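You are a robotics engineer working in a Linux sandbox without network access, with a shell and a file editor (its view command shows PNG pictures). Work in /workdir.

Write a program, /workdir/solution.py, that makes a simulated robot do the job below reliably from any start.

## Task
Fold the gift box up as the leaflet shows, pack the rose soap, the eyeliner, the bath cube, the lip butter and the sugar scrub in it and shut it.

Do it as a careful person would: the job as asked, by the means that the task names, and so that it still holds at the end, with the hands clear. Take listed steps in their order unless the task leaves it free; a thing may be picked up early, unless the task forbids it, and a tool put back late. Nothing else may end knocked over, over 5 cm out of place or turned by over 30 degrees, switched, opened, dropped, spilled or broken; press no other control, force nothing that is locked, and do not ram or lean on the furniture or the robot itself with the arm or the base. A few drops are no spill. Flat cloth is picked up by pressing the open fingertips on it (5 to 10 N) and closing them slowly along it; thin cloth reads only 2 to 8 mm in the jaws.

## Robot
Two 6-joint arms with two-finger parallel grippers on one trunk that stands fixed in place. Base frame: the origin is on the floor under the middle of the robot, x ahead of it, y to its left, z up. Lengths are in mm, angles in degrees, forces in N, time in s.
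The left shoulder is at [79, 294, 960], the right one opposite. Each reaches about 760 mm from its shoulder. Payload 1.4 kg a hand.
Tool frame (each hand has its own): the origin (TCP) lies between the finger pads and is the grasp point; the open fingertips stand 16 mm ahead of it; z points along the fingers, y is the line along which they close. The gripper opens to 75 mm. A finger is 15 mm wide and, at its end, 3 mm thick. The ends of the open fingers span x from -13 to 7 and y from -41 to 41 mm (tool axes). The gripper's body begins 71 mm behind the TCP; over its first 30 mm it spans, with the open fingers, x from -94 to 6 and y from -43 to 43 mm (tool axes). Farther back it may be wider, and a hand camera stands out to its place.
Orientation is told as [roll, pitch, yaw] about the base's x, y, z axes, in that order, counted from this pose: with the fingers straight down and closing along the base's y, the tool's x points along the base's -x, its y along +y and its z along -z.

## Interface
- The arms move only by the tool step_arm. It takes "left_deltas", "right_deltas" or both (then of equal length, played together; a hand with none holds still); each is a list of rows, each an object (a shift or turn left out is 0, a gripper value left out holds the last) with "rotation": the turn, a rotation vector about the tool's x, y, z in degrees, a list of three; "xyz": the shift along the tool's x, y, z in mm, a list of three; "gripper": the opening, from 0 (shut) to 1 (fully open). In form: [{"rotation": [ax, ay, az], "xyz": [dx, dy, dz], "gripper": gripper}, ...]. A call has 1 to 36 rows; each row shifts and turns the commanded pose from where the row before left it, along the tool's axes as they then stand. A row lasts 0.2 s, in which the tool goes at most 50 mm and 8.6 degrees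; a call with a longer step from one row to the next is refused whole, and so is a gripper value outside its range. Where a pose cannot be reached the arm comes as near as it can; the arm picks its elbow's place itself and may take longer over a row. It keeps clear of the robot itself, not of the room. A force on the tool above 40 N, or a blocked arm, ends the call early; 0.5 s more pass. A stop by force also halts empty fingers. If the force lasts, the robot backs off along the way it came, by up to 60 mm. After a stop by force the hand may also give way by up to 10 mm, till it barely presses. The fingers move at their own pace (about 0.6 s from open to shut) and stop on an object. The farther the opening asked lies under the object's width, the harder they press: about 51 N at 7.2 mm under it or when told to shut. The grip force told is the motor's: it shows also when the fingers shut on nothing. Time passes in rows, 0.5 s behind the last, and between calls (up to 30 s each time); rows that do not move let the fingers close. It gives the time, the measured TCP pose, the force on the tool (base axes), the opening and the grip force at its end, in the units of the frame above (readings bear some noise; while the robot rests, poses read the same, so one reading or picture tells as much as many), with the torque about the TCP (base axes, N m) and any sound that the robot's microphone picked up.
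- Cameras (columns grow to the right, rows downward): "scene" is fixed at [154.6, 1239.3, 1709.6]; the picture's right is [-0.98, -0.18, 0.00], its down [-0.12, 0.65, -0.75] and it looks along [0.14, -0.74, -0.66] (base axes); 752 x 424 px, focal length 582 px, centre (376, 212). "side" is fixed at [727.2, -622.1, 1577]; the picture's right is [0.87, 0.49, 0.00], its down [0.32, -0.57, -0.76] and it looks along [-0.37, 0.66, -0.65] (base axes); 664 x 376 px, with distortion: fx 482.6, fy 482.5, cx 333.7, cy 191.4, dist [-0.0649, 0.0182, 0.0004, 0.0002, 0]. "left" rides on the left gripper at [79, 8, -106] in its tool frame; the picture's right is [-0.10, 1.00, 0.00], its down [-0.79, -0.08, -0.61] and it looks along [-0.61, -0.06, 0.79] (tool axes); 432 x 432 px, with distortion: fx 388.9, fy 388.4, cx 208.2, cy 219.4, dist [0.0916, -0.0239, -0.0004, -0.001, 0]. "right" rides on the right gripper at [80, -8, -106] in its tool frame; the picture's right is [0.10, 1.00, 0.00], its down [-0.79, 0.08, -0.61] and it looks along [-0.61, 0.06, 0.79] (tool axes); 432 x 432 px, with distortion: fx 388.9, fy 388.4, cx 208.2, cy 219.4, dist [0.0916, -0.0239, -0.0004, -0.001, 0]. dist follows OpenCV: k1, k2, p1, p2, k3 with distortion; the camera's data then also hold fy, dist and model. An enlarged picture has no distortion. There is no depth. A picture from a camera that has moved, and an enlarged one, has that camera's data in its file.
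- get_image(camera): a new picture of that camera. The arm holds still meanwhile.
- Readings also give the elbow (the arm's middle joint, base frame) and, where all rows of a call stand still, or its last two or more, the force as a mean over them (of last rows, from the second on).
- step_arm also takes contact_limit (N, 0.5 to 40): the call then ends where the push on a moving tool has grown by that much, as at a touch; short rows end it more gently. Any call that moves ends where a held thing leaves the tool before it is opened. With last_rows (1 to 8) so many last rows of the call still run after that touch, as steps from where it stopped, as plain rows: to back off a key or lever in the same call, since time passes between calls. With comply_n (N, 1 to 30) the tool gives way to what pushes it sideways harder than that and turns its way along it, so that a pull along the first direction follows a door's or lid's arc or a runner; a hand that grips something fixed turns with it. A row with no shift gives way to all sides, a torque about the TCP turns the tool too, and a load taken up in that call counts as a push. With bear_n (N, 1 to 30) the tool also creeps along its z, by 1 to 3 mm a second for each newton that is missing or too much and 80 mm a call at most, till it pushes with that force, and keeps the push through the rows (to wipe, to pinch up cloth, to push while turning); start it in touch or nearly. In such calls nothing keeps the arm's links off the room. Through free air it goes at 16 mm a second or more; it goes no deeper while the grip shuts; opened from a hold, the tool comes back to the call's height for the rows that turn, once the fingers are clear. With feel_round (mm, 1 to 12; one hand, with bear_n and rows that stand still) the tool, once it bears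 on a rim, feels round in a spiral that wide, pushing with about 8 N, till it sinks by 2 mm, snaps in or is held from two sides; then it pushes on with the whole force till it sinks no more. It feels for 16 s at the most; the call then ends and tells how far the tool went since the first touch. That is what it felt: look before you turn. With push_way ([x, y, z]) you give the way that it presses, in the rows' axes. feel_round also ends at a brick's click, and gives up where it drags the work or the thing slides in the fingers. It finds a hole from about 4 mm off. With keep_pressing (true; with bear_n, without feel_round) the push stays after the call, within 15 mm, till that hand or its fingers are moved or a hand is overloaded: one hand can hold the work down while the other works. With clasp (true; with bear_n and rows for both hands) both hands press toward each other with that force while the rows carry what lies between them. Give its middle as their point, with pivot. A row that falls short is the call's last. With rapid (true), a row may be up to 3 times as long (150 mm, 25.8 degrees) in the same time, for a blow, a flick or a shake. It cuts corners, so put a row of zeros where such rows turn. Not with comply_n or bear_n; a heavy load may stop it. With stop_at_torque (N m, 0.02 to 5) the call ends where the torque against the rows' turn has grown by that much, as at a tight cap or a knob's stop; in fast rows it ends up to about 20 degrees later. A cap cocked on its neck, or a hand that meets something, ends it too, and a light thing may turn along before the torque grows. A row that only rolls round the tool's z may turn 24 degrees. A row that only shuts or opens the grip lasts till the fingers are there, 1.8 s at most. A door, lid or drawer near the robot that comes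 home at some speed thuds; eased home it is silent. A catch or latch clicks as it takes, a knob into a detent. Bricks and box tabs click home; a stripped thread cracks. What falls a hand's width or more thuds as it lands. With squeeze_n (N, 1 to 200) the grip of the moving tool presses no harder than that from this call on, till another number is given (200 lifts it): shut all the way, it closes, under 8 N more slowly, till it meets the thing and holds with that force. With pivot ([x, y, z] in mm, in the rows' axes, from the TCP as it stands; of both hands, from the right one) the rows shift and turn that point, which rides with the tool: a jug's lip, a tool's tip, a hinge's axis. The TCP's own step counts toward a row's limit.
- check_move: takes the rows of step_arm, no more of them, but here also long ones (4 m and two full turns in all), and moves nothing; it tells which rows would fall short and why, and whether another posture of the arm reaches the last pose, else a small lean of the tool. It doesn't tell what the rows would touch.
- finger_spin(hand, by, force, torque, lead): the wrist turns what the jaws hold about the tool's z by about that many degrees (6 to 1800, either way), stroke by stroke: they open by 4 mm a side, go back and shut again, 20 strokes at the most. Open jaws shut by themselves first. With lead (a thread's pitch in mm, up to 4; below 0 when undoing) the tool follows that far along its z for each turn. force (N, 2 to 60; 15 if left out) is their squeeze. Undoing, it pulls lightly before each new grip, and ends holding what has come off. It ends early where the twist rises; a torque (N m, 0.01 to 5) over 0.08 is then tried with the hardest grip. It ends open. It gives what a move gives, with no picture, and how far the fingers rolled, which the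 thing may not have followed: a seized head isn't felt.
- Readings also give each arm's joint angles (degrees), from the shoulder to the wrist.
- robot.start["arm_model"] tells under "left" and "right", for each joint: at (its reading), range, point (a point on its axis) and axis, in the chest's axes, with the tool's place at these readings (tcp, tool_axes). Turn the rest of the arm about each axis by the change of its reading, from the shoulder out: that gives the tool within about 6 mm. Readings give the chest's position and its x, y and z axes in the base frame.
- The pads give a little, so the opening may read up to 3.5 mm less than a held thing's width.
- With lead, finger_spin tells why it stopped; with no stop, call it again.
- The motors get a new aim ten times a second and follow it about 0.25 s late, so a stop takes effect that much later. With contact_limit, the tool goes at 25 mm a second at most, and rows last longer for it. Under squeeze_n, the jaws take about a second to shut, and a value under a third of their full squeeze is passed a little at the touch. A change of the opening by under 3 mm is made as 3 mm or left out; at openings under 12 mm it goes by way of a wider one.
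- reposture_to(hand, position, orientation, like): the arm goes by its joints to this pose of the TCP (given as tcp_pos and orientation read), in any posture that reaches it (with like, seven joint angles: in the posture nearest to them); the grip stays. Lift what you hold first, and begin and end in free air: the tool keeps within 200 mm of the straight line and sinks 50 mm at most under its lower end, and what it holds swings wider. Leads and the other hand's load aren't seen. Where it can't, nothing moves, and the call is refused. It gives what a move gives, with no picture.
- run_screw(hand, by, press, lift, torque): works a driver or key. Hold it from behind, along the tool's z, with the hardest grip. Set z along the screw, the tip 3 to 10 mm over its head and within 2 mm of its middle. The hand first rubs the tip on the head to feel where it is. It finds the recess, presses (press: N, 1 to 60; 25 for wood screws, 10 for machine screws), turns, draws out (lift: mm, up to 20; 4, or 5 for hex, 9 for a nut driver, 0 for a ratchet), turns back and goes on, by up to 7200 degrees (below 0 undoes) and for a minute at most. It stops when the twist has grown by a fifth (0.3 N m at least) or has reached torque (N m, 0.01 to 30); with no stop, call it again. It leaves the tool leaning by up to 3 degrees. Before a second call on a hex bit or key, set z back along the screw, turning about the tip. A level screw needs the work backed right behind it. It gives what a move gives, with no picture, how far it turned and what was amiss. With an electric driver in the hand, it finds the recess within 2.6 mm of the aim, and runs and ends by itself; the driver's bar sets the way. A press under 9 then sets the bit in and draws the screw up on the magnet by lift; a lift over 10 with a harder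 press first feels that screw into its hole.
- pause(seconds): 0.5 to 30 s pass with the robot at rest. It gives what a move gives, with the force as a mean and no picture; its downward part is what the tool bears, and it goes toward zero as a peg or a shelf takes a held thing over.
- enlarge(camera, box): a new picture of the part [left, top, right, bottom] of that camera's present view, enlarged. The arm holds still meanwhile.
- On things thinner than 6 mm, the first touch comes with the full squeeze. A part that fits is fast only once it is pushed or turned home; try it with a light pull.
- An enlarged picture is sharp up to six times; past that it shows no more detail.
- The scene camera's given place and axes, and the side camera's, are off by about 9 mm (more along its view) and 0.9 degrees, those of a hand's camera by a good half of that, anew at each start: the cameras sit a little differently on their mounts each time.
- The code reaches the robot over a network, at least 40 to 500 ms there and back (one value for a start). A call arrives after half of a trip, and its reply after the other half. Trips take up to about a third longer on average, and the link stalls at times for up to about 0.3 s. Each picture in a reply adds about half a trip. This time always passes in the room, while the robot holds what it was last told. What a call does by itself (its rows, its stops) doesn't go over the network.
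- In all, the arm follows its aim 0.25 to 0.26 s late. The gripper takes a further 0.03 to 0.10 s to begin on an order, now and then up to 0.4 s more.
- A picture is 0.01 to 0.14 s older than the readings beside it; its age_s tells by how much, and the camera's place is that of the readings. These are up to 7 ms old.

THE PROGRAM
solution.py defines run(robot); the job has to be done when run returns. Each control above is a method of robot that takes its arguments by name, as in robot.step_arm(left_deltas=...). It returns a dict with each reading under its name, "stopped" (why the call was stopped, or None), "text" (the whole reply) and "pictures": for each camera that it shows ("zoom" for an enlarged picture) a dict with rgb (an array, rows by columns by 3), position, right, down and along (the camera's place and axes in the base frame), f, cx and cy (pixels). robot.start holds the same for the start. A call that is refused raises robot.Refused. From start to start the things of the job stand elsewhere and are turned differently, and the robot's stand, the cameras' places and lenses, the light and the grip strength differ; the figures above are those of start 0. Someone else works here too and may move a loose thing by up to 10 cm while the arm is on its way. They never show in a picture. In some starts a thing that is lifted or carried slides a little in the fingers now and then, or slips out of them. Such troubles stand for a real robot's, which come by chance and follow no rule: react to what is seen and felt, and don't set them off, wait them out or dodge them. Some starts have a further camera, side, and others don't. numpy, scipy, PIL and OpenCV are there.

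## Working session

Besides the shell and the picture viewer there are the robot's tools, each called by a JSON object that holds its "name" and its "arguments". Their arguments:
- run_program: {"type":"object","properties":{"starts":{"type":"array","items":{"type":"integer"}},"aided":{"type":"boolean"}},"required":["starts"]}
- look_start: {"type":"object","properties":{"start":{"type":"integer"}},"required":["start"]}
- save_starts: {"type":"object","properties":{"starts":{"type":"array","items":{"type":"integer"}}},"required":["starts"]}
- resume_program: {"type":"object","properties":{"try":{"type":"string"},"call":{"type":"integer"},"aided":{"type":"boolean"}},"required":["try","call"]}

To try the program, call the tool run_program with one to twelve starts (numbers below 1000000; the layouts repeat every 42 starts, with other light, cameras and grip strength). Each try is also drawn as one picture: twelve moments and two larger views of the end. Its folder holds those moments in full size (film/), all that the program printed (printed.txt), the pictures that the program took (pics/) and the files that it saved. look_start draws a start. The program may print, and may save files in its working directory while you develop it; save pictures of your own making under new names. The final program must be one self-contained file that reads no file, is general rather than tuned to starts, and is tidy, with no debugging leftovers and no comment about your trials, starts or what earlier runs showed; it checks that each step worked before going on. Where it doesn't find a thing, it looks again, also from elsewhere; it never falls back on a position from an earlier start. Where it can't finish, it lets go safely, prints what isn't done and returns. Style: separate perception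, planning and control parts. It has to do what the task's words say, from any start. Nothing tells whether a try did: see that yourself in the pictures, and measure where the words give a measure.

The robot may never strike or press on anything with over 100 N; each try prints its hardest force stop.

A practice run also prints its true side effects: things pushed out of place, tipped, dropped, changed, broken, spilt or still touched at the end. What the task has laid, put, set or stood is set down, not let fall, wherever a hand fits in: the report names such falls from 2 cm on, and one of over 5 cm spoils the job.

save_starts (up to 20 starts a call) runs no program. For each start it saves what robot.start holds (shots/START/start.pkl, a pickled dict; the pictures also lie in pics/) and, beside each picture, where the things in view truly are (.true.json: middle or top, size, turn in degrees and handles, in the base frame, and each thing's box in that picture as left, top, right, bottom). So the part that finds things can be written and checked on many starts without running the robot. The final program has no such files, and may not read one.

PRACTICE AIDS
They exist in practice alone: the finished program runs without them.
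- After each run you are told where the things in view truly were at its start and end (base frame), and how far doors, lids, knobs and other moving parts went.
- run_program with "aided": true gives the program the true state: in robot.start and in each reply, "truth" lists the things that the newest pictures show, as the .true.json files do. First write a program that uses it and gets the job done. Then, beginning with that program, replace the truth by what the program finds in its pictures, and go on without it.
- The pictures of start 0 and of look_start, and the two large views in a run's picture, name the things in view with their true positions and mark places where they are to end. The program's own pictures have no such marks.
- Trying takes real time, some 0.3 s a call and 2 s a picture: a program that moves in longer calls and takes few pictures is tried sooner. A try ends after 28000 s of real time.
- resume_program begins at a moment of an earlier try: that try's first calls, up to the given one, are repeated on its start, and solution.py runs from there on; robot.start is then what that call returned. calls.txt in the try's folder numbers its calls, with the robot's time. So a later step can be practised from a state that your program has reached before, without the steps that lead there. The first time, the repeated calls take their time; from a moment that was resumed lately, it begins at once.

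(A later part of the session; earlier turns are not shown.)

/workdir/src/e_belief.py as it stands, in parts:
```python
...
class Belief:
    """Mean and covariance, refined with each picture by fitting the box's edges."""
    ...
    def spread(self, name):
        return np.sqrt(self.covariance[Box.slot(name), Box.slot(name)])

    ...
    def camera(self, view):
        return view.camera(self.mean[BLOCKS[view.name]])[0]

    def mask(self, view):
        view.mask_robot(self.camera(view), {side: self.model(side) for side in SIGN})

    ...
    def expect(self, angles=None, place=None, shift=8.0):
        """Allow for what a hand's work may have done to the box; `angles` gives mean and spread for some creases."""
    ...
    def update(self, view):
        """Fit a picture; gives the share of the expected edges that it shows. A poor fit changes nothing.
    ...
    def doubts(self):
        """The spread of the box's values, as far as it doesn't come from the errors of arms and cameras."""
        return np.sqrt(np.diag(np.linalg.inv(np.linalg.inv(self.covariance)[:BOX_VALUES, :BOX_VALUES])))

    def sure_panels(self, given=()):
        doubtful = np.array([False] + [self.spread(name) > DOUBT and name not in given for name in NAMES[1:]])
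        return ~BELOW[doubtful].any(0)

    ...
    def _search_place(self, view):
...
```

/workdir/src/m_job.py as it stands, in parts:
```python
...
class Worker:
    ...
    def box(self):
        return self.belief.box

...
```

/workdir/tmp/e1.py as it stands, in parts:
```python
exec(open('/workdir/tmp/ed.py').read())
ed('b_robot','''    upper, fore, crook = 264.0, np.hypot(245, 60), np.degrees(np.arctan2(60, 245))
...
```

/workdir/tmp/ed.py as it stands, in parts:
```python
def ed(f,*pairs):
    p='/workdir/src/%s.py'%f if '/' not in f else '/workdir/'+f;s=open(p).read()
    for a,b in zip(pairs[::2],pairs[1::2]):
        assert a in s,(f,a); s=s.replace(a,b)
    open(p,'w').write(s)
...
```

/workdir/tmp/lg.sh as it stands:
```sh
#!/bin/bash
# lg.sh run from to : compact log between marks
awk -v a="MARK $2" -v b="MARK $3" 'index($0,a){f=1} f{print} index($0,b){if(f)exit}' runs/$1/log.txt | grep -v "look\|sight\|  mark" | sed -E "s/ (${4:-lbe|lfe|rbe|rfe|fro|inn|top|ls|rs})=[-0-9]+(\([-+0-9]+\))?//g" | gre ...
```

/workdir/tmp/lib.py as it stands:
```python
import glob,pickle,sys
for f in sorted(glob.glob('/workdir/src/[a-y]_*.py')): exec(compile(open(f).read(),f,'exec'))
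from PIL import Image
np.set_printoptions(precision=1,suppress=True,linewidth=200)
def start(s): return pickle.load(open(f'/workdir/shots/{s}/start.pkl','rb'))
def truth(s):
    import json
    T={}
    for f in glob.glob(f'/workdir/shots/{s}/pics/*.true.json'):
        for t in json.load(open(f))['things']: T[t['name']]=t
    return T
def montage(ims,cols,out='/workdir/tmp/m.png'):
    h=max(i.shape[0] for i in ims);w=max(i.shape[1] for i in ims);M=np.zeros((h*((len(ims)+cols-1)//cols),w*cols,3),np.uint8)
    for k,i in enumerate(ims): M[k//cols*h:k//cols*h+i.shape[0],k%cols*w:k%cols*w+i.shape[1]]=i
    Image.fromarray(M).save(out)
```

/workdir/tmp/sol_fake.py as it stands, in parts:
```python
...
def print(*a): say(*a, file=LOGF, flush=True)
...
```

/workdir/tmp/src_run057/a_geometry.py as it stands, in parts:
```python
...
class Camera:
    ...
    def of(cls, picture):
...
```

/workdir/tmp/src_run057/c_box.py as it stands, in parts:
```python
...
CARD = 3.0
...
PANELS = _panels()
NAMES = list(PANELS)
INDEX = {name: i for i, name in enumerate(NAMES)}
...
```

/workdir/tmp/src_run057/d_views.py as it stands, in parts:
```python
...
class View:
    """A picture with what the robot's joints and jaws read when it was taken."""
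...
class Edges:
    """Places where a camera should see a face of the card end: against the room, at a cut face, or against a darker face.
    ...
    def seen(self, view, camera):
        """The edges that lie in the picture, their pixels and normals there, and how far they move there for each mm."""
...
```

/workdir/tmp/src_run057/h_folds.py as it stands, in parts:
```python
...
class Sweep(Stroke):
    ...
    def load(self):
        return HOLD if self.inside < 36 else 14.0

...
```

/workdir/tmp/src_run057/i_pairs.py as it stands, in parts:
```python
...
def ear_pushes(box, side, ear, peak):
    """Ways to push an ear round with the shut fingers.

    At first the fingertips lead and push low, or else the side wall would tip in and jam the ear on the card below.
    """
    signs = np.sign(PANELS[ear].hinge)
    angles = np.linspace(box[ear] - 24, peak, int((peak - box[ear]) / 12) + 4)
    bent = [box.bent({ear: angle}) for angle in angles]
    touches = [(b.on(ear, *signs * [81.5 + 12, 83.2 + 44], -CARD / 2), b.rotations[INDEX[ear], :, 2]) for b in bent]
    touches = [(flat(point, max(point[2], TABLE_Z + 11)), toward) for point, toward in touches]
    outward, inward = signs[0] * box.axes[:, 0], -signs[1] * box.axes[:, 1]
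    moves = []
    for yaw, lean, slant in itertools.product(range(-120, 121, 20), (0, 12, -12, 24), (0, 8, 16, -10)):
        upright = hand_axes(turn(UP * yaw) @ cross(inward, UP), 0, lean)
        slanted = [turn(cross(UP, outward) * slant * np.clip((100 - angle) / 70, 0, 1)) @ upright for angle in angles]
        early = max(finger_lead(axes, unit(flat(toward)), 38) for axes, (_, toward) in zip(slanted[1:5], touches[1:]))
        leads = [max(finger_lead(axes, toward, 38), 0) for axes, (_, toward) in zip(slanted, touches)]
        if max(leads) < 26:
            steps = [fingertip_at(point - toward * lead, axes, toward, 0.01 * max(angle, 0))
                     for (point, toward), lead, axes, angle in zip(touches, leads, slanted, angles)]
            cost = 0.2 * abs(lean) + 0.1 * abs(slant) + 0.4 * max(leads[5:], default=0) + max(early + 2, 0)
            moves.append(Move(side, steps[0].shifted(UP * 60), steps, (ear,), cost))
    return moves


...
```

```bash
cd /workdir && python3 - <<'E'
exec(open('/workdir/tmp/ed.py').read())
ed('i_pairs','''    At first the fingertips lead and push low, or else the side wall would tip in and jam the ear on the card below.
    """
    signs = np.sign(PANELS[ear].hinge)
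''','''    At first the fingertips lead and push low and far out, or else the side wall would tip in and jam the ear on the card
    below. That matters less once the wall's other ear props it.
    """
    signs = np.sign(PANELS[ear].hinge)
    propped = any(box[name] > 50 for name in NAMES[1:] if PANELS[name].parent == PANELS[ear].parent)
''','''*signs * [81.5 + 12, 83.2 + 44], -CARD / 2), b.rotations[INDEX[ear], :, 2]) for b in bent]''',
'''*signs * [81.5 + 12, 83.2 + np.interp(b[ear], (45, 90), (47, 44))], -CARD / 2),
                b.rotations[INDEX[ear], :, 2]) for b in bent]''',
'''max(leads[5:], default=0) + max(early + 2, 0)
''','''max(leads[5:], default=0) + max(early + 2, 0)
            cost += 0 if propped else max(abs(yaw + 24 * signs.prod()) - 17, 0) * np.interp(early, (-10, -2), (0, 1.5))
''')
E
bash tmp/lg.sh 057_start74 fold_lid_flaps raise_back | cut -c1-230 | head -40; sed -n '/MARK fold_lid_flaps/,$p' runs/057_start74/log.txt | grep "look\|SEEN" | head -30; sed -n 1,150p src/j_lid.py
```

```text
MARK fold_lid_flaps 626 t1140 wall2232 cpu87 414,89,0 lw=96 rw=93 tuc=66
PLAN 626 13s r at [-34 -48   4] z [ 0.2 -0.1 -1. ] x [-0.8  0.5 -0.3] c12 | l at [  0 310  18] z [ 0.  -0.4 -0.9] x [-1.  0. -0.] c0
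  insist #634 t1165 r [-32.5 -46.5   6.7] tilt-0.6 F [ 0  0 22] w0.0/0 g34 | 414,89,0 tuc=66
  insist #638 t1174 l [ -2.  171.7 205.8] tilt17.9 F [-6  1 -6] w2.6/0 g16 | 414,89,0 T5 lid=61 tuc=32
  insist #640 t1181 l [ -0.3 263.9 131.9] tilt4.6 F [ 0  0 -1] w2.6/0 g17 | 414,90,0 lw=96 lid=32 tuc=54
  insist #641 t1183 l [ -3.5 253.4 191. ] tilt4.7 F [ 0  0 -1] w26.6/27 g0 | 414,90,0 tuc=57
  insist #642 t1185 r [-33.1 -47.6  77.7] tilt-0.4 F [ 1  1 -1] w0.0/0 g35 | 414,90,0 tuc=57
SEEN n2 413,87,0 lw=96 lid=25 rw=93 tuc=59(+2)
PLAN 645 1s r at [  0 -45   3] z [ 0.  0. -1.] x [ 0.9 -0.5  0. ] c0 | l at [ -1 268  17] z [ 0.3 -0.8 -0.5] x [-1.  -0.2 -0.1] c4
  insist #653 t1208 r [ -2.3 -44.9   5. ] tilt0.3 F [ 0 -1 22] w0.0/0 g34 | 414,90,0 lw=96 tuc=57
  insist #656 t1218 l [ 15.1 107.9  18. ] tilt-53.5 F [ 3 13 -7] w0.0/0 g38 | 410,54,-5 bac=10 lid=72
  insist #658 t1226 l [ -3.6 221.6  43.9] tilt-60.2 F [-2 -2  1] w0.0/0 g38 | 410,54,-5 lw=95 lid=33 tuc=57
  insist #659 t1228 l [-21.4 274.   73.5] tilt-60.4 F [-2 -3  1] w0.0/0 g38 | 410,54,-5 lw=95 tuc=57
  insist #660 t1230 r [ -8.7 -77.5  76.4] tilt6.7 F [-1  0 -1] w0.0/0 g35 | 410,54,-5 lw=95 tuc=57
TROUBLE 691 the box can't be made out
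SEEN n15 411,93,-3 bac=38(+38) lw=102(+6) lid=-3(-36) rw=96(+3) tuc=60(+4)
WRONG the box can't be made out {'back': np.float64(37.771515433144586), 'left wing': np.float64(6.462895620038594), 'lid': np.float64(-35.77288142780995)} [ 1.6 39.6  1.
TROUBLE 724 the box can't be made out
SEEN n15 411,93,-4 bac=38(+38) lw=100(+5) lid=-4(-36) rw=98(+5) tuc=61(+4)
WRONG the box can't be made out {'back': np.float64(37.95931926084376), 'lid': np.float64(-36.129605907912534), 'right wing': np.float64(5.46455369935596)} [ 1.7 39.5  0.
TROUBLE 757 the box can't be made out
SEEN n15 411,91,-4 bac=38(+38) lw=99(+3) lid=-4(-36) rw=99(+6) tuc=61(+5)
WRONG the box can't be made out {'back': np.float64(37.797108060262616), 'lid': np.float64(-36.369549465867244), 'right wing': np.float64(6.451295516653957)} [ 1.9 37.4  
TROUBLE 790 the box can't be made out
SEEN n15 411,89,-4 bac=38(+38) lw=98(+2) lid=-4(-36) rw=100(+7) tuc=61(+5)
WRONG the box can't be made out {'back': np.float64(37.5318967733208), 'lid': np.float64(-36.46807455755426), 'right wing': np.float64(7.118407442157945)} [ 2.  35.4  0.4
Not done: fold the back wall up, pack the gifts, shut the lid, draw the hands back. Reason: the box can't be made out.
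END t1570 410,54,-5 lw=95 lid=33 rw=92 tuc=57
  look #643 scene 0.93 [-0.9 -1.8  0.3] tuc+6
  look #645 left 0.99 [-0.6 -2.1  0.2] 
SEEN n2 413,87,0 fro=91 inn=88(-3) lbe=85 lfe=88 ls=90 lw=96 lid=25 rbe=69 rfe=88 rs=90 rw=93 top=90(+2) tuc=59(+2)
  look #661 scene 0.69 [ 2.3 44.9  0.7] 
  look #663 left 0.57 [ 2.3 44.9  0.7] 
  look #665 left 0.63 [ 2.8 44.4  0.3] 
  look #667 left 0.64 [ 2.8 44.6  0.3] 
  look #669 left 0.58 [ 2.8 44.6  0.3] 
  look #672 scene 0.70 [ 2.  44.1  1. ] lw+7 lid-32
  look #674 left 0.46 [ 2.  44.1  1. ] bac+36 lw+7 lid-32
  look #676 left 0.50 [ 2.  44.1  1. ] bac+36 lw+7 lid-32
  look #678 left 0.50 [ 2.  44.1  1. ] bac+36 lw+7 lid-32
  look #680 left 0.69 [ 2.1 44.1  0.9] bac+36 lw+6 lid-32
  look #683 scene 0.79 [ 1.6 39.6  1. ] lw+6 lid-36
  look #685 left 0.34 [ 1.6 39.6  1. ] bac+38 lw+6 lid-36
  look #687 left 0.39 [ 1.6 39.6  1. ] bac+38 lw+6 lid-36
  look #689 left 0.39 [ 1.6 39.6  1. ] bac+38 lw+6 lid-36
  look #691 left 0.52 [ 1.6 39.6  1. ] bac+38 lw+6 lid-36
SEEN n15 411,93,-3 bac=38(+38) fro=91 inn=88(-3) lbe=86 lfe=88 ls=92(+2) lw=102(+6) lid=-3(-36) rbe=69 rfe=88 rs=89 rw=96(+3) top=90(+3) tuc=60(+4)
  look #694 scene 0.75 [ 1.4 43.6  0.6] lw+6 lid-35 tuc+4
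  look #696 left 0.44 [ 1.4 43.6  0.6] bac+38 lw+6 lid-35 tuc+4 rw+4
  look #698 left 0.40 [ 1.4 43.6  0.6] bac+38 lw+6 lid-35 tuc+4 rw+4
  look #700 left 0.51 [ 1.4 43.6  0.6] bac+38 lw+6 lid-35 tuc+4 rw+4
  look #702 left 0.67 [ 1.7 43.5  0.6] bac+38 lw+6 lid-35 tuc+4 rw+4
  look #705 scene 0.77 [ 1.6 42.7  0.5] lw+5 lid-34 tuc+4
  look #707 left 0.85 [ 1.9 42.9  0.5] bac+37 lw+5 lid-35 tuc+4 rw+5
  look #709 left 0.76 [ 1.8 43.   0.5] bac+37 lw+5 lid-35 tuc+4 rw+5
  look #711 left 0.71 [ 1.7 43.1  0.5] bac+37 lw+5 lid-35 tuc+4 rw+5
  look #713 left 0.74 [ 1.8 43.   0.5] bac+37 lw+5 lid-35 tuc+4 rw+5
  look #716 scene 0.80 [ 1.7 39.5  0.6] lw+5 lid-36 tuc+4


# ======================================================================================
# Planning: the lid
# ======================================================================================

LID_LENGTH, TUCK_LENGTH = 162.9, 44.9
LID_CREASE, RIDGE = np.array([86.5, 54.5]), np.array([-78.0, 56.0])  # v and height; the ridge is the front wall's inner edge
HOOKED = 14.0
TUCKED, SHUT = 169.0, 182.0


def swung(box, angle):
    """The box with the lid swung up from the table: first the back wall rises, then the lid bends. At 180 it is level."""
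    back = min(angle - box["lid"], 90)
    return box.bent({"back": back, "lid": angle - back})


def swing(box):
    return box["back"] + box["lid"]


def lid_lifts(box, side, peak=62):
    """Ways to take the lid by its tuck, lift it off the table with the back wall, and let it down till it rests."""
    angles = np.r_[np.linspace(box["back"], peak, 14), np.linspace(peak, rest_angle(peak), 6)[1:]]
    boxes = [box.bent({"back": angle, "tuck": min(box["tuck"], max(110 - angle, box["tuck"] - 20))}) for angle in angles]
    moves = []
    for u, lean, flip in itertools.product((0, -35, 35), (0, 15, -15, 30, -30), (1, -1)):
        steps = [Step(Pose(b.on("tuck", u, 302.4 + 20) + b.rotations[INDEX["lid"], :, 1] * b["back"] / 30,
                           hand_axes(box.axes[:, 1], swing(b) + b["tuck"] - 90, lean, flip)), 0) for b in boxes]
        opened = replace(steps[0], opening=24)
        moves.append(Move(side, Step(opened.pose.backed(50), 24), [opened, steps[0]] + steps, ("tuck",),
                          0.1 * abs(u) + 0.4 * abs(lean), boxes[:1] * 2 + boxes, 16))
    return moves


def lid_push(box, axes, u, reach, moment=CREASE):
    """The step at which the shut fingers bear on the outside of the lid, `reach` from its crease."""
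    toward = box.rotations[INDEX["lid"], :, 2]
    lead = max(finger_lead(axes, toward, LID_LENGTH - reach), 0)
    return fingertip_at(box.on("lid", u, 139.5 + reach, -CARD / 2 - lead), axes, toward, moment / reach)


def behind_lid(box, step):
    """The step from which fingers come under the lid, clear of its end."""
    v = ((box.corners() - step.pose.point) @ box.axes[:, 1]).max()
    return step.pressing(NO_FORCE).shifted((max(v, 0) + 25) * box.axes[:, 1] + 15 * UP)


def back_pushes(box, side):
    """Ways to push the back wall upright.

    A push on the lid may bend the lid's crease instead. So the fingers only lift the lid out of their way,
    run down it, and push on the wall itself.
    """
    moves = []
    for slant, u, lean, flip in itertools.product((60, 53, 46), (0, 30, -30), (0, 15, -15), (1, -1)):
        axes, steep = hand_axes(box.axes[:, 1], -slant, lean, flip), max(126 - slant + box["lid"] / 4, swing(box))
        keys = np.r_[np.linspace((max(swing(box) - 8, 7), 130), (steep, 130), 12), np.linspace((steep, 130), (steep, 50), 6)[1:]]
        boxes = [swung(box, angle) for angle, _ in keys]
        steps = [lid_push(b, axes, u, reach, CREASE / 2) for b, (_, reach) in zip(boxes, keys)]
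        steps += steps[-1].line(Step(Pose(box.at(u, 137, 22), axes), 0), 5)
        walls = [box.bent({"back": angle}) for angle in np.linspace(36, 90, 8)]
        steps += [fingertip_at(b.on("back", u, 86.5 + 36, -CARD / 2), axes, b.rotations[INDEX["back"], :, 2], b["back"] / 18) for b in walls]
        boxes += boxes[-1:] * 5 + walls
        hover, peak = behind_lid(box, steps[0]), len(steps)
        steps += steps[-1].pressing(NO_FORCE).line(Step(Pose(box.at(u, 220, 45), axes), 0), 10)
        boxes[len(keys):] = walls[-1:] * (len(steps) - len(keys))
        moves.append(Move(side, hover, steps, ("back", "lid", "tuck"), 0.8 * (60 - slant) + 0.1 * abs(u) + 0.3 * abs(lean), boxes, peak))
    return moves


def astride(box, u, slant, lean, flip, slack=1.5):
    """The step at which the jaws stand astride the front wall, with the inner finger hooked over its ridge."""
    opening = (10 + HOOKED * sind(slant) + slack) / cosd(slant)
    pad = [0, flip * (opening - slack) / 2, -HOOKED]
    return Step(Pose.placing(pad, box.at(u, *RIDGE), hand_axes(box.axes[:, 1], slant, lean, flip)), opening)


def on_finger(box, slant, depth):
    """The box with the tuck's end on the back of the hooked finger, or just before it, at a depth behind the finger's end."""
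    along, across = depth - HOOKED, np.interp(depth, (0, 32, 80), (2.5, 7.5, 22))
    ahead = LID_CREASE[0] - RIDGE[0] + along * sind(slant) - across * cosd(slant)
    up = RIDGE[1] - LID_CREASE[1] + along * cosd(slant) + across * sind(slant)
    cosine = (ahead**2 + up**2 - LID_LENGTH**2 - TUCK_LENGTH**2) / (2 * LID_LENGTH * TUCK_LENGTH)
    tuck = max(np.degrees(np.arccos(min(cosine, 1))), box["tuck"])
    slope = bearing((ahead, up)) + bearing((LID_LENGTH + TUCK_LENGTH * cosd(tuck), TUCK_LENGTH * sind(tuck)))
    return box.bent({"back": 90, "lid": 90 - slope, "tuck": tuck})


def shutting(box):
    """Rows of the box's state, the slant of the hooked finger and how far it is drawn out, and the lid's resistance.

    The lid comes over till the tuck's end is at the hooked finger. That finger rights itself, which bends the tuck,
    and then guides it into the box like a shoehorn.
    """
    first = np.interp(box["tuck"], (30, 60), (55, 41))
    bending = [(on_finger(box, slant, depth), slant, 0, 2) for slant, depth in np.linspace((first, 66), (16, 54), 9)]
    rows = [(swung(box, angle), first, 0, 1) for angle in np.linspace(swing(box) - 8, swing(bending[0][0]), 25)] + bending
    bent = bending[-1][0].bent({"lid": 0, "tuck": 100})
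    rows += [(swung(bent, angle), 16, 0, 3.5) for angle in np.linspace(swing(bending[-1][0]), TUCKED, 11)[1:]]
    rows += [(swung(bent, TUCKED + drawn / 12), 16 + drawn / 3, drawn, 3.5) for drawn in (0, 5, 10, 16, 24, 36, 50)]
    return rows + [(swung(bent, angle), *rows[-1][1:]) for angle in np.linspace(swing(rows[-1][0]), SHUT, 7)[1:]]


def shoehorns(box, side):
    """Ways to hold the box by its front wall and to guide the tuck in."""
    rows, moves = shutting(box), []
    boxes = [row[0].bent({"tuck": 100}) for row in rows]
    for u, lean, flip in itertools.product((0, -20, 20), (0, 12, -12, 24, -24), (1, -1)):
        steps = [astride(box, u, slant, lean, flip, 1.5 + min(drawn, 10)).shifted(UP * drawn) for _, slant, drawn, _ in rows]
        opened = astride(box, u, rows[0][1], lean, flip, 14)
        moves.append(Move(side, opened.shifted(UP * 55), [opened] + steps[1:], FRONT_WALL + ("tuck", "lid"),
                          0.1 * abs(u) + 0.5 * abs(lean), boxes))
    return moves


def lid_pushes(box, side):
    """Ways to push the lid over from behind and down."""
    rows, moves = shutting(box), []
    for u, yaw, slant in itertools.product((0, 30, -30), range(0, 360, 30), (38, 30, 46)):
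        upright, steps = box.axes @ hand_axes(heading(yaw)), []
        for state, _, _, resistance in rows:
            axes = turn(-box.axes[:, 0] * np.interp(swing(state), (110, 150), (slant, 26))) @ upright
            steps.append(lid_push(state, axes, u, np.interp(swing(state), (65, 95), (130, 100)), resistance * CREASE))
        lead = finger_lead(steps[0].pose.axes, rows[0][0].rotations[INDEX["lid"], :, 2], 33)
        moves.append(Move(side, behind_lid(box, steps[0]), steps, ("lid", "tuck"),
                          0.1 * abs(u) + 0.3 * abs(slant - 38) + 0.5 * max(lead, 0), [row[0] for row in rows]))
    return moves


def plan_shut(world):
    return plan_pair(world, shoehorns(world.box, "right"), lid_pushes(world.box, "left"))


def floor_holds(box):
    """Ways for the right hand to hold the floor down, clear of the rising lid."""
    spots = [("base", u, v, 0.1 * (v + 45) + 0.1 * abs(u)) for u in (0, -40, 40) for v in (-45, -20)]
    return [replace(hold, steps=2 * hold.steps, boxes=[box, swung(box, 92)]) for hold in holds_on(box, "right", spots, 20)]


def plan_back(world):
    return plan_pair(world, floor_holds(world.box), back_pushes(world.box, "left"))


def plan_lift(world):
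    """The lid is lifted off the table where the back wall can then be raised, and the box be packed and shut."""
    box = world.box
    lifted, standing = (replace(world, box=swung(box, angle)) for angle in (20, 42))
    later = packing_cost(standing)
```

```bash
cd /workdir && cat tmp/t54.py; echo ------; cat tmp/mkds.py; echo -----; sed -n 70,214p src/d_views.py; python3 tmp/t91.py 057_start74 661 672 683 663 665 707 >/dev/null
```

```text
# replay inspections with the recorded views: prior = true state before + what expect() gave
exec(open('/workdir/tmp/dv.py').read())
import os
from multiprocessing import Pool
def groups(s):
    V=DS(s);off=offset(V);G={}
    for r in V:
        if 'gift' not in r and r['group']: G.setdefault(r['group'],[]).append(r)
    return G,off
def truth_of(g):
    age=np.abs([r['age'] for r in g]);i=age.argmin(0);return np.r_[g[0]['true'][:3],[g[k]['true'][3+j] for j,k in enumerate(i)]],age.min(0)
def prior(g,prev):
    _,B,_=mk(g[0]);T,age=truth_of(g)
    for n in NAMES[1:]:
        j=Box.slot(n)
        if B.spread(n)<2 and prev is not None and abs(B.mean[j]-prev[j])>3: B.mean[j]=prev[j]
    return B,T,age
def one(a):
    s,key,g,prev,off=a;B,T,age=prior(g,prev);doubt=[n for n in NAMES[1:] if B.spread(n)>DOUBT];sh=[];t=time.time()
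    for k,r in enumerate(g):
        v,_,_=mk(r)
        if v.name=='scene' and k: B.expect(shift=4*k)
        sh.append(B.update(v))
        if k and sh[-1]>GOOD_FIT and B.doubts()[:3].max()<2 and B.doubts().max()<3+k-1: done=True;break
    else: done=False
    e=B.mean[:BOX_VALUES]-T;e[:3]-=off
    bad={short(n)+'*'*(n in doubt):'%d%+d/%d'%(T[Box.slot(n)],e[Box.slot(n)],B.spread(n)) for n in NAMES[1:] if (abs(e[Box.slot(n)])>5 and age[INDEX[n]-1]<4 and n not in('top','inner')) or B.spread(n)>DOUBT}
    return s,key,len(sh),len(g),done,np.round(sh,2),e[:3],bad,time.time()-t,[e[Box.slot(n)] for n in doubt if B.spread(n)<DOUBT]
if __name__=='__main__':
    A=[]
    for s in [int(x) if x.isdigit() else x for x in sys.argv[1:]] or (41,1,18,21,12):
        G,off=groups(s);prev=None
        for key,g in G.items():
            if key>int(os.environ.get("FROM",0)): A.append((s,key,g,prev,off))
            prev=truth_of(g)[0]
    R=Pool(2).map(one,A,1)
    for r in R:
        if r[7] or not r[4] or np.abs(r[6]).max()>4: print(r[0],r[1],'%d/%d'%r[2:4],'ok' if r[4] else 'OPEN',' '.join('%d'%(100*x) for x in r[5][:7]),r[6].astype(int),str(r[7]).replace("'",''))
    print(len(R),'open',sum(not r[4] for r in R),'wrong',sum(r[4] and bool(r[7]) for r in R),'time',np.percentile([r[8] for r in R],(50,90)),'err',np.percentile(np.abs(sum((r[9] for r in R),[])),(50,90)),'share',np.percentile(np.concatenate([r[5] for r in R if r[4]])*100,(2,10,50)))
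------
# dataset: views with full true state
exec(open('/workdir/tmp/lib.py').read())
def tname(n): return n.replace('gift box ','').replace(' wall','').replace('wall ','').replace('lid wing','wing').replace('lid flap','tuck')
def load(run):
    D=pickle.load(open(f'/workdir/runs/{run}/dev.pkl','rb'));H={n:[] for n in NAMES[1:]};P=[]
    for e in D['log']:
        for t in e['r'].get('truth') or []:
            n=tname(t['name'])
            if n in H and 'now' in t: H[n].append((e['call'],t['now']))
            if t['name']=='gift box': P.append((e['call'],[*t['centre'][:2],t['yaw']]))
    for r in D['views']:
        c=r['call'];near=lambda L:min(L,key=lambda x:abs(x[0]-c+.1)) if L else (c,0)
        r['true']=np.array(near(P)[1]+[near(H[n])[1] for n in NAMES[1:]],float);r['age']=np.array([near(H[n])[0]-c for n in NAMES[1:]]);r['run']=run
    return D['views']
if __name__=='__main__':
    for run in sys.argv[1:]:
        V=load(run);pickle.dump(V,open(f'/workdir/tmp/ds_{run}.pkl','wb'));print(run,len(V),sum('gift' in v for v in V),[int((np.abs(np.array([v['age'] for v in V]))[:,i]>8).mean()*100) for i in range(13)])
    print(NAMES[1:])
-----
                if depth > 40:
                    cv2.circle(self.free, pixel.astype(int), int((radius + 10) * camera.focal[0] / depth), 0, -1)

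    def usable(self, camera, pixels):
        return camera.shows(pixels) & (sample_image(self.free, pixels) > 0.99)

    def contrast(self, edges, pixels, normals, shifts):
        """How well the picture shows some edges when they are shifted along their normals: about 1 where it does."""
        places = pixels[:, None] + shifts[..., None] * normals[:, None]
        taps = np.array([[s * normals + t * normals[:, ::-1] * [1, -1] for t in (-2.5, 0, 2.5)] for s in (-1.3, 1.3)])
        before, after = sample_image(self.detail, places + taps[..., None, :]).mean(1)
        weights = np.stack([5 * (edges.kind != SHADE), edges.shade * np.choose(edges.kind, (2, 0, 3))], 1)
        card = between(sample_image(self.pinkness, places - 3.5 * normals[:, None]), 0.3, np.inf, 0.14)
        return ((before - after) * weights[:, None]).sum(-1) * card

    def fingertip(self, pixel):
        """The end of a finger that stands dark against the card near a pixel, or None."""
        left, top = np.maximum(np.round(pixel).astype(int) - 28, 0)
        tone, pinkness = (image[top:top + 56, left:left + 56] for image in (self.tone, self.pinkness))
        card = (pinkness > 0.33) & (tone > 75)
        if not card[:4].all() or card[:40, [0, -1]].mean() < 0.9:
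            return None
        level = (np.median(tone[:4]) + tone.min()) / 2
        count, labels = cv2.connectedComponents((tone < level).astype(np.uint8))
        rows, columns = np.nonzero(labels)
        if count != 2 or not 6 < rows.min() < 44:
            return None
        end = rows < rows.min() + 4
        return np.array([left + columns[end].mean(), top + rows.min() - 0.5])


def rim_points(corners, inset, count=14):
    """Pairs of points just inside and just outside a convex outline."""
    inside, outside = [], []
    for a, b in zip(corners, np.roll(corners, -1, 0)):
        along, inward = unit(b - a), corners.mean(0) - a
        inward = unit(inward - along * (inward @ along))
        points = a + np.outer((np.arange(count) + 0.5) / count, b - a)
        inside.append(points + inset * inward)
        outside.append(points - inset * inward)
    return np.vstack(inside), np.vstack(outside)


def outline_scores(view, camera, image, inside, outside, places, cap=1.0):
    """For each place of a rigid thing, how much higher the image is inside its outline than outside: -1 to 1."""
    a, b = (camera.project(put(points, places)) for points in (inside, outside))
    step = np.clip((sample_image(image, a) - sample_image(image, b)) / cap, -1, 1)
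    return (step * view.usable(camera, a) * view.usable(camera, b)).mean(1)


def _edge_samples():
    """Rows of panel, point, outward direction and crease (0 for a cut edge), every 6 mm along all edges."""
    rows = []

    def add(name, line, outward_of, crease=0):
        for a, b in zip(map(flat, line), map(flat, line[1:])):
            outward = unit(cross(b - a, UP))
            outward *= np.sign(outward @ outward_of(a))
            count = max(1, round(np.linalg.norm(b - a) / 6))
            rows.extend((INDEX[name], a + (b - a) * (i + 0.5) / count, outward, crease) for i in range(count))

    for name, panel in PANELS.items():
        middle = flat(np.mean(panel.outline, 0))
        for line in panel.cut:
            add(name, line, lambda point: point - middle)
        if panel.parent:
            add(name, panel.outline[:2], lambda point: -flat(panel.outward), INDEX[name])
            add(panel.parent, panel.outline[:2], lambda point: flat(panel.outward), INDEX[name])
    for slot in SLOTS:
        add("base", slot + slot[:1], lambda point: flat(np.mean(slot, 0)) - point)
    return [np.array(column) for column in zip(*rows)]


EDGE_PANEL, EDGE_POINT, EDGE_OUTWARD, EDGE_CREASE = _edge_samples()
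BELOW = np.eye(len(NAMES), dtype=bool)  # BELOW[a, b]: panel b moves with the crease of panel a
for _name in NAMES[1:]:
    BELOW[:, INDEX[_name]] |= BELOW[:, INDEX[PANELS[_name].parent]]
OUTLINE, CUT_FACE, SHADE = range(3)


@dataclass
class Edges:
    """Places where a camera should see a face of the card end: against the room, at a cut face, or against a darker face.

    The less a face looks upward, the darker it is; `shade` tells by how much the far side of an edge is darker.
    """
    panel: np.ndarray
    points: np.ndarray
    away: np.ndarray
    kind: np.ndarray
    shade: np.ndarray
    cut: np.ndarray

    @classmethod
    def of(cls, box, eye, panels=None):
        chosen = slice(None) if panels is None else panels[EDGE_PANEL]
        panel, cut = EDGE_PANEL[chosen], EDGE_CREASE[chosen] == 0
        inner = np.sign(box.in_panels(eye[None])[:, 2])
        faces = box.rotations[:, :, 2] * inner
        outward, face = np.einsum("nij,nj->ni", box.rotations[panel], EDGE_OUTWARD[chosen]), faces[panel]
        mitre = np.tan(np.radians(np.r_[0, np.clip(box.values[3:], 0, 110)] / 2))[EDGE_CREASE[chosen], None] * CARD / 2
        middle = box.carry(panel, EDGE_POINT[chosen]) - outward * mitre * np.where(inner[panel] > 0, 1, -0.4)
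        sight = unit(eye - middle)
        facing, cut_seen = (face * sight).sum(1), (outward * sight).sum(1) * cut
        away = unit(outward * facing[:, None] - face * (outward * sight).sum(1, keepdims=True) + 1e-9)
        near, far = middle + face * CARD / 2, middle - face * CARD / 2
        within = box.crossings(eye, near - 1.2 * away)
        beyond = box.crossings(eye, np.where(cut_seen[:, None] > 0, far, near) + away * (2.5 - cut[:, None]))
        open_air, gap = np.isinf(beyond.min(0)), beyond.min(0)
        shown = (within.argmin(0) == panel) & np.isfinite(within.min(0)) & ((gap > 0) | ~cut & (gap > -12))
        behind = np.where(open_air, 0, faces[beyond.argmin(0), 2].clip(0))
        shade, slot, strip = face[:, 2].clip(0) - behind, cut & (panel == 0), cut_seen > 0.35
        kind = np.select([slot, open_air, strip], [SHADE, OUTLINE, CUT_FACE], SHADE)
        shade = np.select([slot, strip], [1, face[:, 2].clip(0)], shade)
        first = shown & ((kind != SHADE) | (np.where(cut, np.abs(shade), shade) > 0.3))
        second = strip & ~slot & ~open_air & (gap > 1) & (box.crossings(eye, middle + outward).min(0) > -2)
        parts = ((panel, panel), (near, far), (away, -away), (kind, 0 * kind + CUT_FACE), (shade, behind), (cut, cut))
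        return cls(*[np.concatenate([a[first], b[second]]) for a, b in parts])

    def only(self, keep):
        return Edges(*[values[keep] for values in vars(self).values()])

    def seen(self, view, camera):
        """The edges that lie in the picture, their pixels and normals there, and how far they move there for each mm."""
        pixels = camera.project(self.points)
        keep = view.usable(camera, pixels) & (camera.depth(self.points) > 40)
        edges = self.only(keep)
        slopes = (camera.project(edges.points[:, None] + np.eye(3)) - pixels[keep, None]).transpose(0, 2, 1)
        normals = unit(np.einsum("nij,nj->ni", slopes, edges.away) + 1e-9)
        return edges, pixels[keep], normals, np.einsum("ni,nij->nj", normals, slopes)


def box_twists(box):
    """The twist by which each of the box's values moves the panels below it."""
    twists = [[0, 0, 0, *X], [0, 0, 0, *Y], np.radians([*UP, *cross(box.centre, UP)])]
    for name in NAMES[1:]:
        panel = PANELS[name]
        axis = box.rotations[INDEX[name]] @ cross(flat(panel.outward), UP)
        twists.append(np.radians([*axis, *cross(box.on(name, *panel.hinge), axis)]))
    return np.array(twists)


def twist_slopes(points, gradients, twists):
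    """Change of measurements with given gradients when their points are moved by each twist."""
    return np.hstack([np.cross(points, gradients), gradients]) @ twists.T
```

View /workdir/tmp/m.png

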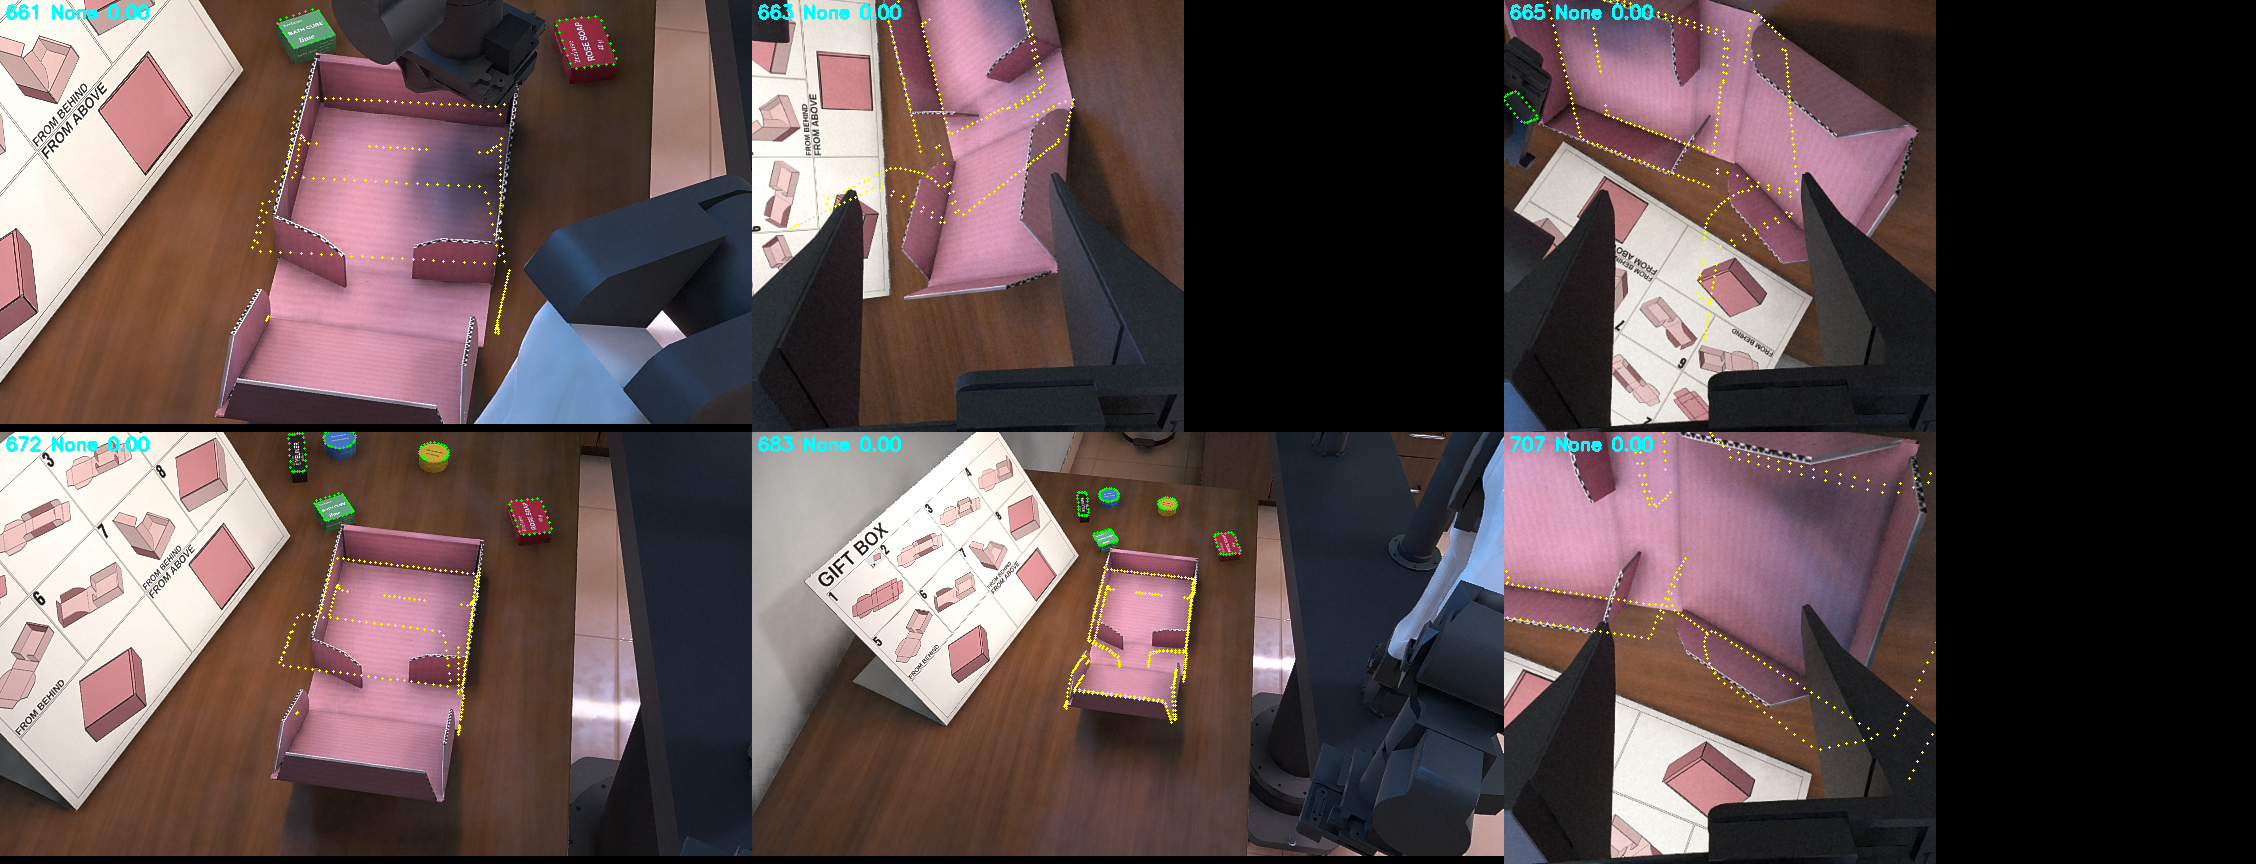

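```bash
cd /workdir && cat > tmp/t99.py <<'E'
exec(open('/workdir/tmp/lib.py').read())
D=pickle.load(open('/workdir/runs/057_start74/dev.pkl','rb'));W={v['call']:v for v in D['views']}
for shift,calls in ((24,(672,674,676,678,680)),(48,(683,685,687,689,691)),(24,(661,663,665))):
    b=Belief();b.mean,b.covariance=W[661]['mean'].copy(),W[661]['cov'].copy();b.expect(shift=shift)
    for c in calls:
        v=W[c];V=View(v['name'],dict(v['meta'],rgb=cv2.imdecode(v['png'],1)),v['postures'],v['openings'])
        print(c,'%.2f'%b.update(V),b.box.place,b.doubts()[:3],{n:(int(b.box[n]),int(b.spread(n))) for n in ('back','lid','tuck','front')})
E
python3 tmp/t99.py
```

```text
672 0.76 [412.6  97.9  -4.5] [0.7 1.7 0.3] {'back': (42, 8), 'lid': (28, 10), 'tuck': (59, 1), 'front': (91, 1)}
674 0.43 [412.6  97.9  -4.5] [0.7 1.7 0.3] {'back': (42, 8), 'lid': (28, 10), 'tuck': (59, 1), 'front': (91, 1)}
676 0.45 [412.6  97.9  -4.5] [0.7 1.7 0.3] {'back': (42, 8), 'lid': (28, 10), 'tuck': (59, 1), 'front': (91, 1)}
678 0.59 [412.6  97.9  -4.5] [0.7 1.7 0.3] {'back': (42, 8), 'lid': (28, 10), 'tuck': (59, 1), 'front': (91, 1)}
680 0.91 [412.6  97.9  -4.6] [0.6 1.7 0.3] {'back': (42, 8), 'lid': (28, 10), 'tuck': (59, 1), 'front': (91, 1)}
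683 0.67 [412.2  91.8  -4.7] [0.7 1.2 0.2] {'back': (36, 1), 'lid': (-2, 1), 'tuck': (59, 1), 'front': (92, 1)}
685 0.54 [412.2  91.8  -4.7] [0.7 1.2 0.2] {'back': (36, 1), 'lid': (-2, 1), 'tuck': (59, 1), 'front': (92, 1)}
687 0.39 [412.2  91.8  -4.7] [0.7 1.2 0.2] {'back': (36, 1), 'lid': (-2, 1), 'tuck': (59, 1), 'front': (92, 1)}
689 0.36 [412.2  91.8  -4.7] [0.7 1.2 0.2] {'back': (36, 1), 'lid': (-2, 1), 'tuck': (59, 1), 'front': (92, 1)}
691 0.59 [412.2  91.8  -4.7] [0.7 1.2 0.2] {'back': (36, 1), 'lid': (-2, 1), 'tuck': (59, 1), 'front': (92, 1)}
661 0.83 [412.4  99.2  -4.5] [0.7 1.7 0.5] {'back': (42, 8), 'lid': (28, 10), 'tuck': (59, 1), 'front': (91, 1)}
663 0.58 [412.4  99.2  -4.5] [0.7 1.7 0.5] {'back': (42, 8), 'lid': (28, 10), 'tuck': (59, 1), 'front': (91, 1)}
665 0.64 [412.8  98.5  -4.8] [0.6 1.6 0.4] {'back': (42, 8), 'lid': (28, 10), 'tuck': (59, 1), 'front': (91, 1)}
```

```bash
cd /workdir && cat > tmp/t100.py <<'E'
exec(open('/workdir/tmp/lib.py').read())
D=pickle.load(open('/workdir/runs/057_start74/dev.pkl','rb'));W={v['call']:v for v in D['views']};ims=[]
for c,place in ((672,None),(672,(410,52,-5)),(661,(410,52,-5))):
    b=Belief();b.mean,b.covariance=W[661]['mean'].copy(),W[661]['cov'].copy();b.expect(shift=24,place=place)
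    v=W[c];im=cv2.imdecode(v['png'],1);V=View(v['name'],dict(v['meta'],rgb=im),v['postures'],v['openings']);b.mask(V);cam=b.camera(V)
    print(b._search_place(V),b.box.values)
    E,px,_,_=Edges.of(b.box,cam.position,b.sure_panels()).seen(V,cam);im=(im*(0.5+0.5*V.free[...,None])).astype(np.uint8)
    for p,k in zip(px,E.kind): cv2.circle(im,tuple(p.astype(int)),1,[(255,255,0),(0,255,0),(0,255,255)][k],-1)
    ims.append(im[:,200:600]);print(b.update(V),b.box.place)
montage(ims,3)
E
python3 tmp/t100.py; grep -n "def crossings" -A16 src/c_box.py
```

```text
[413.4  87.9  -4.1] [413.4  87.9   0.2  91.3  90.3  88.4  42.   28.5  59.3  89.9  89.6  88.1  88.1  69.   85.4  93.1  96.1]
0.7647068823529412 [412.6  97.9  -4.5]
[410.   52.   -3.9] [410.   52.   -5.   91.3  90.3  88.4  42.   28.5  59.3  89.9  89.6  88.1  88.1  69.   85.4  93.1  96.1]
0.9338432391857506 [409.3  52.4  -4.9]
[410.   52.   -3.9] [410.   52.   -5.   91.3  90.3  88.4  42.   28.5  59.3  89.9  89.6  88.1  88.1  69.   85.4  93.1  96.1]
0.9164189104477612 [409.3  52.8  -4.8]
146:    def crossings(self, eye, points):
147-        """Where the rays from `eye` through points meet each panel, in mm behind the points (inf: not at all)."""
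148-        start = self.in_panels(eye[None])
149-        way = self.in_panels(points) - start
150-        share = -start[:, 2] / np.where(np.abs(way[:, 2]) < 1e-6, 1e-6, way[:, 2])
151-        hit = (self.beyond_outline(start + way * share[:, None]) < 0) & (share > 0)
152-        return np.where(hit, (share - 1) * np.linalg.norm(points - eye, axis=1), np.inf)
153-
154-    def corners(self, names=NAMES):
155-        return np.vstack([self.origins[INDEX[name]] + PANELS[name].outline @ self.rotations[INDEX[name], :, :2].T for name in names])
156-
157-
158-# ======================================================================================
159-# Models: the other things on the table
160-# ======================================================================================
161-
162-LEAFLET_SLOPE = np.array([cosd(60), 0.0, sind(60)])
```

View /workdir/tmp/m.png

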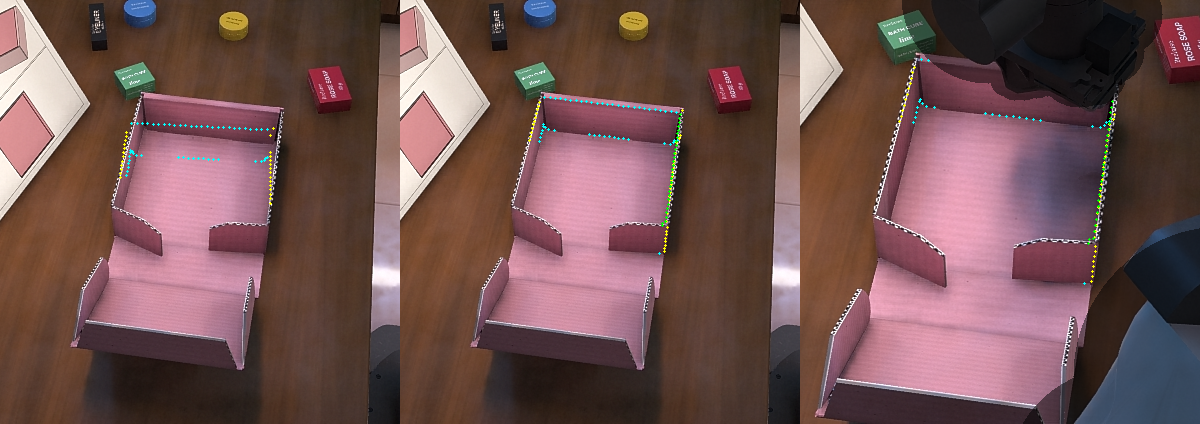

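```bash
cd /workdir && ls tmp/ds_* | head -30; cat tmp/dv.py | head -20; python3 tmp/mkds.py 057_start74 057_start72 057_start63 057_start70 053_start46 053_start52 >/dev/null; time python3 tmp/t54.py 057_start74 057_start72 057_start63 057_start70 053_start46 053_start52 | cut -c1-200
```

```text
tmp/ds_048_start1.pkl
tmp/ds_048_start12.pkl
tmp/ds_048_start18.pkl
tmp/ds_048_start21.pkl
tmp/ds_048_start37.pkl
tmp/ds_048_start41.pkl
tmp/ds_049_start21.pkl
tmp/ds_050_start42.pkl
tmp/ds_050_start43.pkl
tmp/ds_050_start44.pkl
tmp/ds_050_start53.pkl
tmp/ds_050_start54.pkl
tmp/ds_050_start55.pkl
tmp/ds_050_start56.pkl
tmp/ds_050_start68.pkl
tmp/ds_050_start77.pkl
tmp/ds_050_start79.pkl
exec(open('/workdir/tmp/lib.py').read())
import time
def short(n): return ''.join(w[0] for w in n.split()) if ' ' in n else n[:3]
def DS(s): return pickle.load(open(f'/workdir/tmp/ds_{s if "_" in str(s) else "048_start%d"%s}.pkl','rb'))
def mk(r):
    rgb=cv2.imdecode(r['png'],1);v=View(r['name'],dict(r['meta'],rgb=rgb),r['postures'],r['openings']);B=Belief();B.mean,B.covariance=r['mean'].copy(),r['cov'].copy();return v,B,rgb
def offset(V):
    d=[r['after'][:3]-r['true'][:3] for r in V if r.get('share',0)>.65 and r['call']>60];return np.median(d,0)
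def trueB(r,off,sp=1.):
    v,B,rgb=mk(r);B.expect(place=r['true'][:3]+off,shift=3)
    for n,a,age in zip(NAMES[1:],r['true'][3:],r['age']): B.expect_angle(n,a,sp if abs(age)<6 else 3)
    return v,B,rgb
def draw(B,v,rgb,text='',k=1):
    im=cv2.resize(rgb,None,fx=k,fy=k,interpolation=cv2.INTER_CUBIC);cam=B.camera(v);B.mask(v)
    e,px,nr,g=Edges.of(B.box,cam.position).seen(v,cam);c=v.contrast(e,px,nr,np.linspace(-2,2,9)[None]).max(1)
    for p,ci in zip(px,c): cv2.circle(im,np.round((p+.5)*k-.5).astype(int),1,(0,255,0) if ci>EDGE_STEP else (0,0,255),-1)
    cv2.putText(im,text,(3,14),0,.5,(255,255,0));return im
057_start74 660 15/15 OPEN 69 56 63 64 57 71 49 [ 2 40  0] {inn: 91-2/15, bac*: 0+37/1, lid*: 32-35/1, rbe: 68+0/15, lbe: 84+0/15, lw: 95+6/0}
057_start74 759 15/15 OPEN 74 63 62 73 31 76 55 [ 2 42  1] {inn*: 91-2/15, bac*: 0+36/1, lid*: 32-33/1, rbe*: 68+0/15, lbe*: 84+0/15, lw: 95+9/1}
057_start72 177 2/2 ok 92 64 [0 0 0] {rfe: -8+8/0, rbe: -8+8/0}
057_start72 553 2/2 OPEN 82 76 [0 0 0] {lfe: 89-1/15}
057_start72 566 2/2 OPEN 77 68 [0 0 0] {lfe: 89+0/15}
057_start72 774 2/2 ok 83 98 [0 0 0] {lw: 96-6/2}
057_start63 111 2/2 ok 86 99 [0 0 0] {rfe: -12+12/0, rbe: -12+12/0}
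053_start46 96 2/2 ok 92 93 [0 0 0] {rfe: -7+7/0, rbe: -7+7/0}
053_start52 792 2/2 ok 0 98 [0 8 0] {lw: 97-7/2}
236 open 4 wrong 5 time [0.5 1.1] err [0.6 1.9] share [71. 85. 95.]
real	2m15.229s
user	4m22.056s
sys	0m2.363s
```

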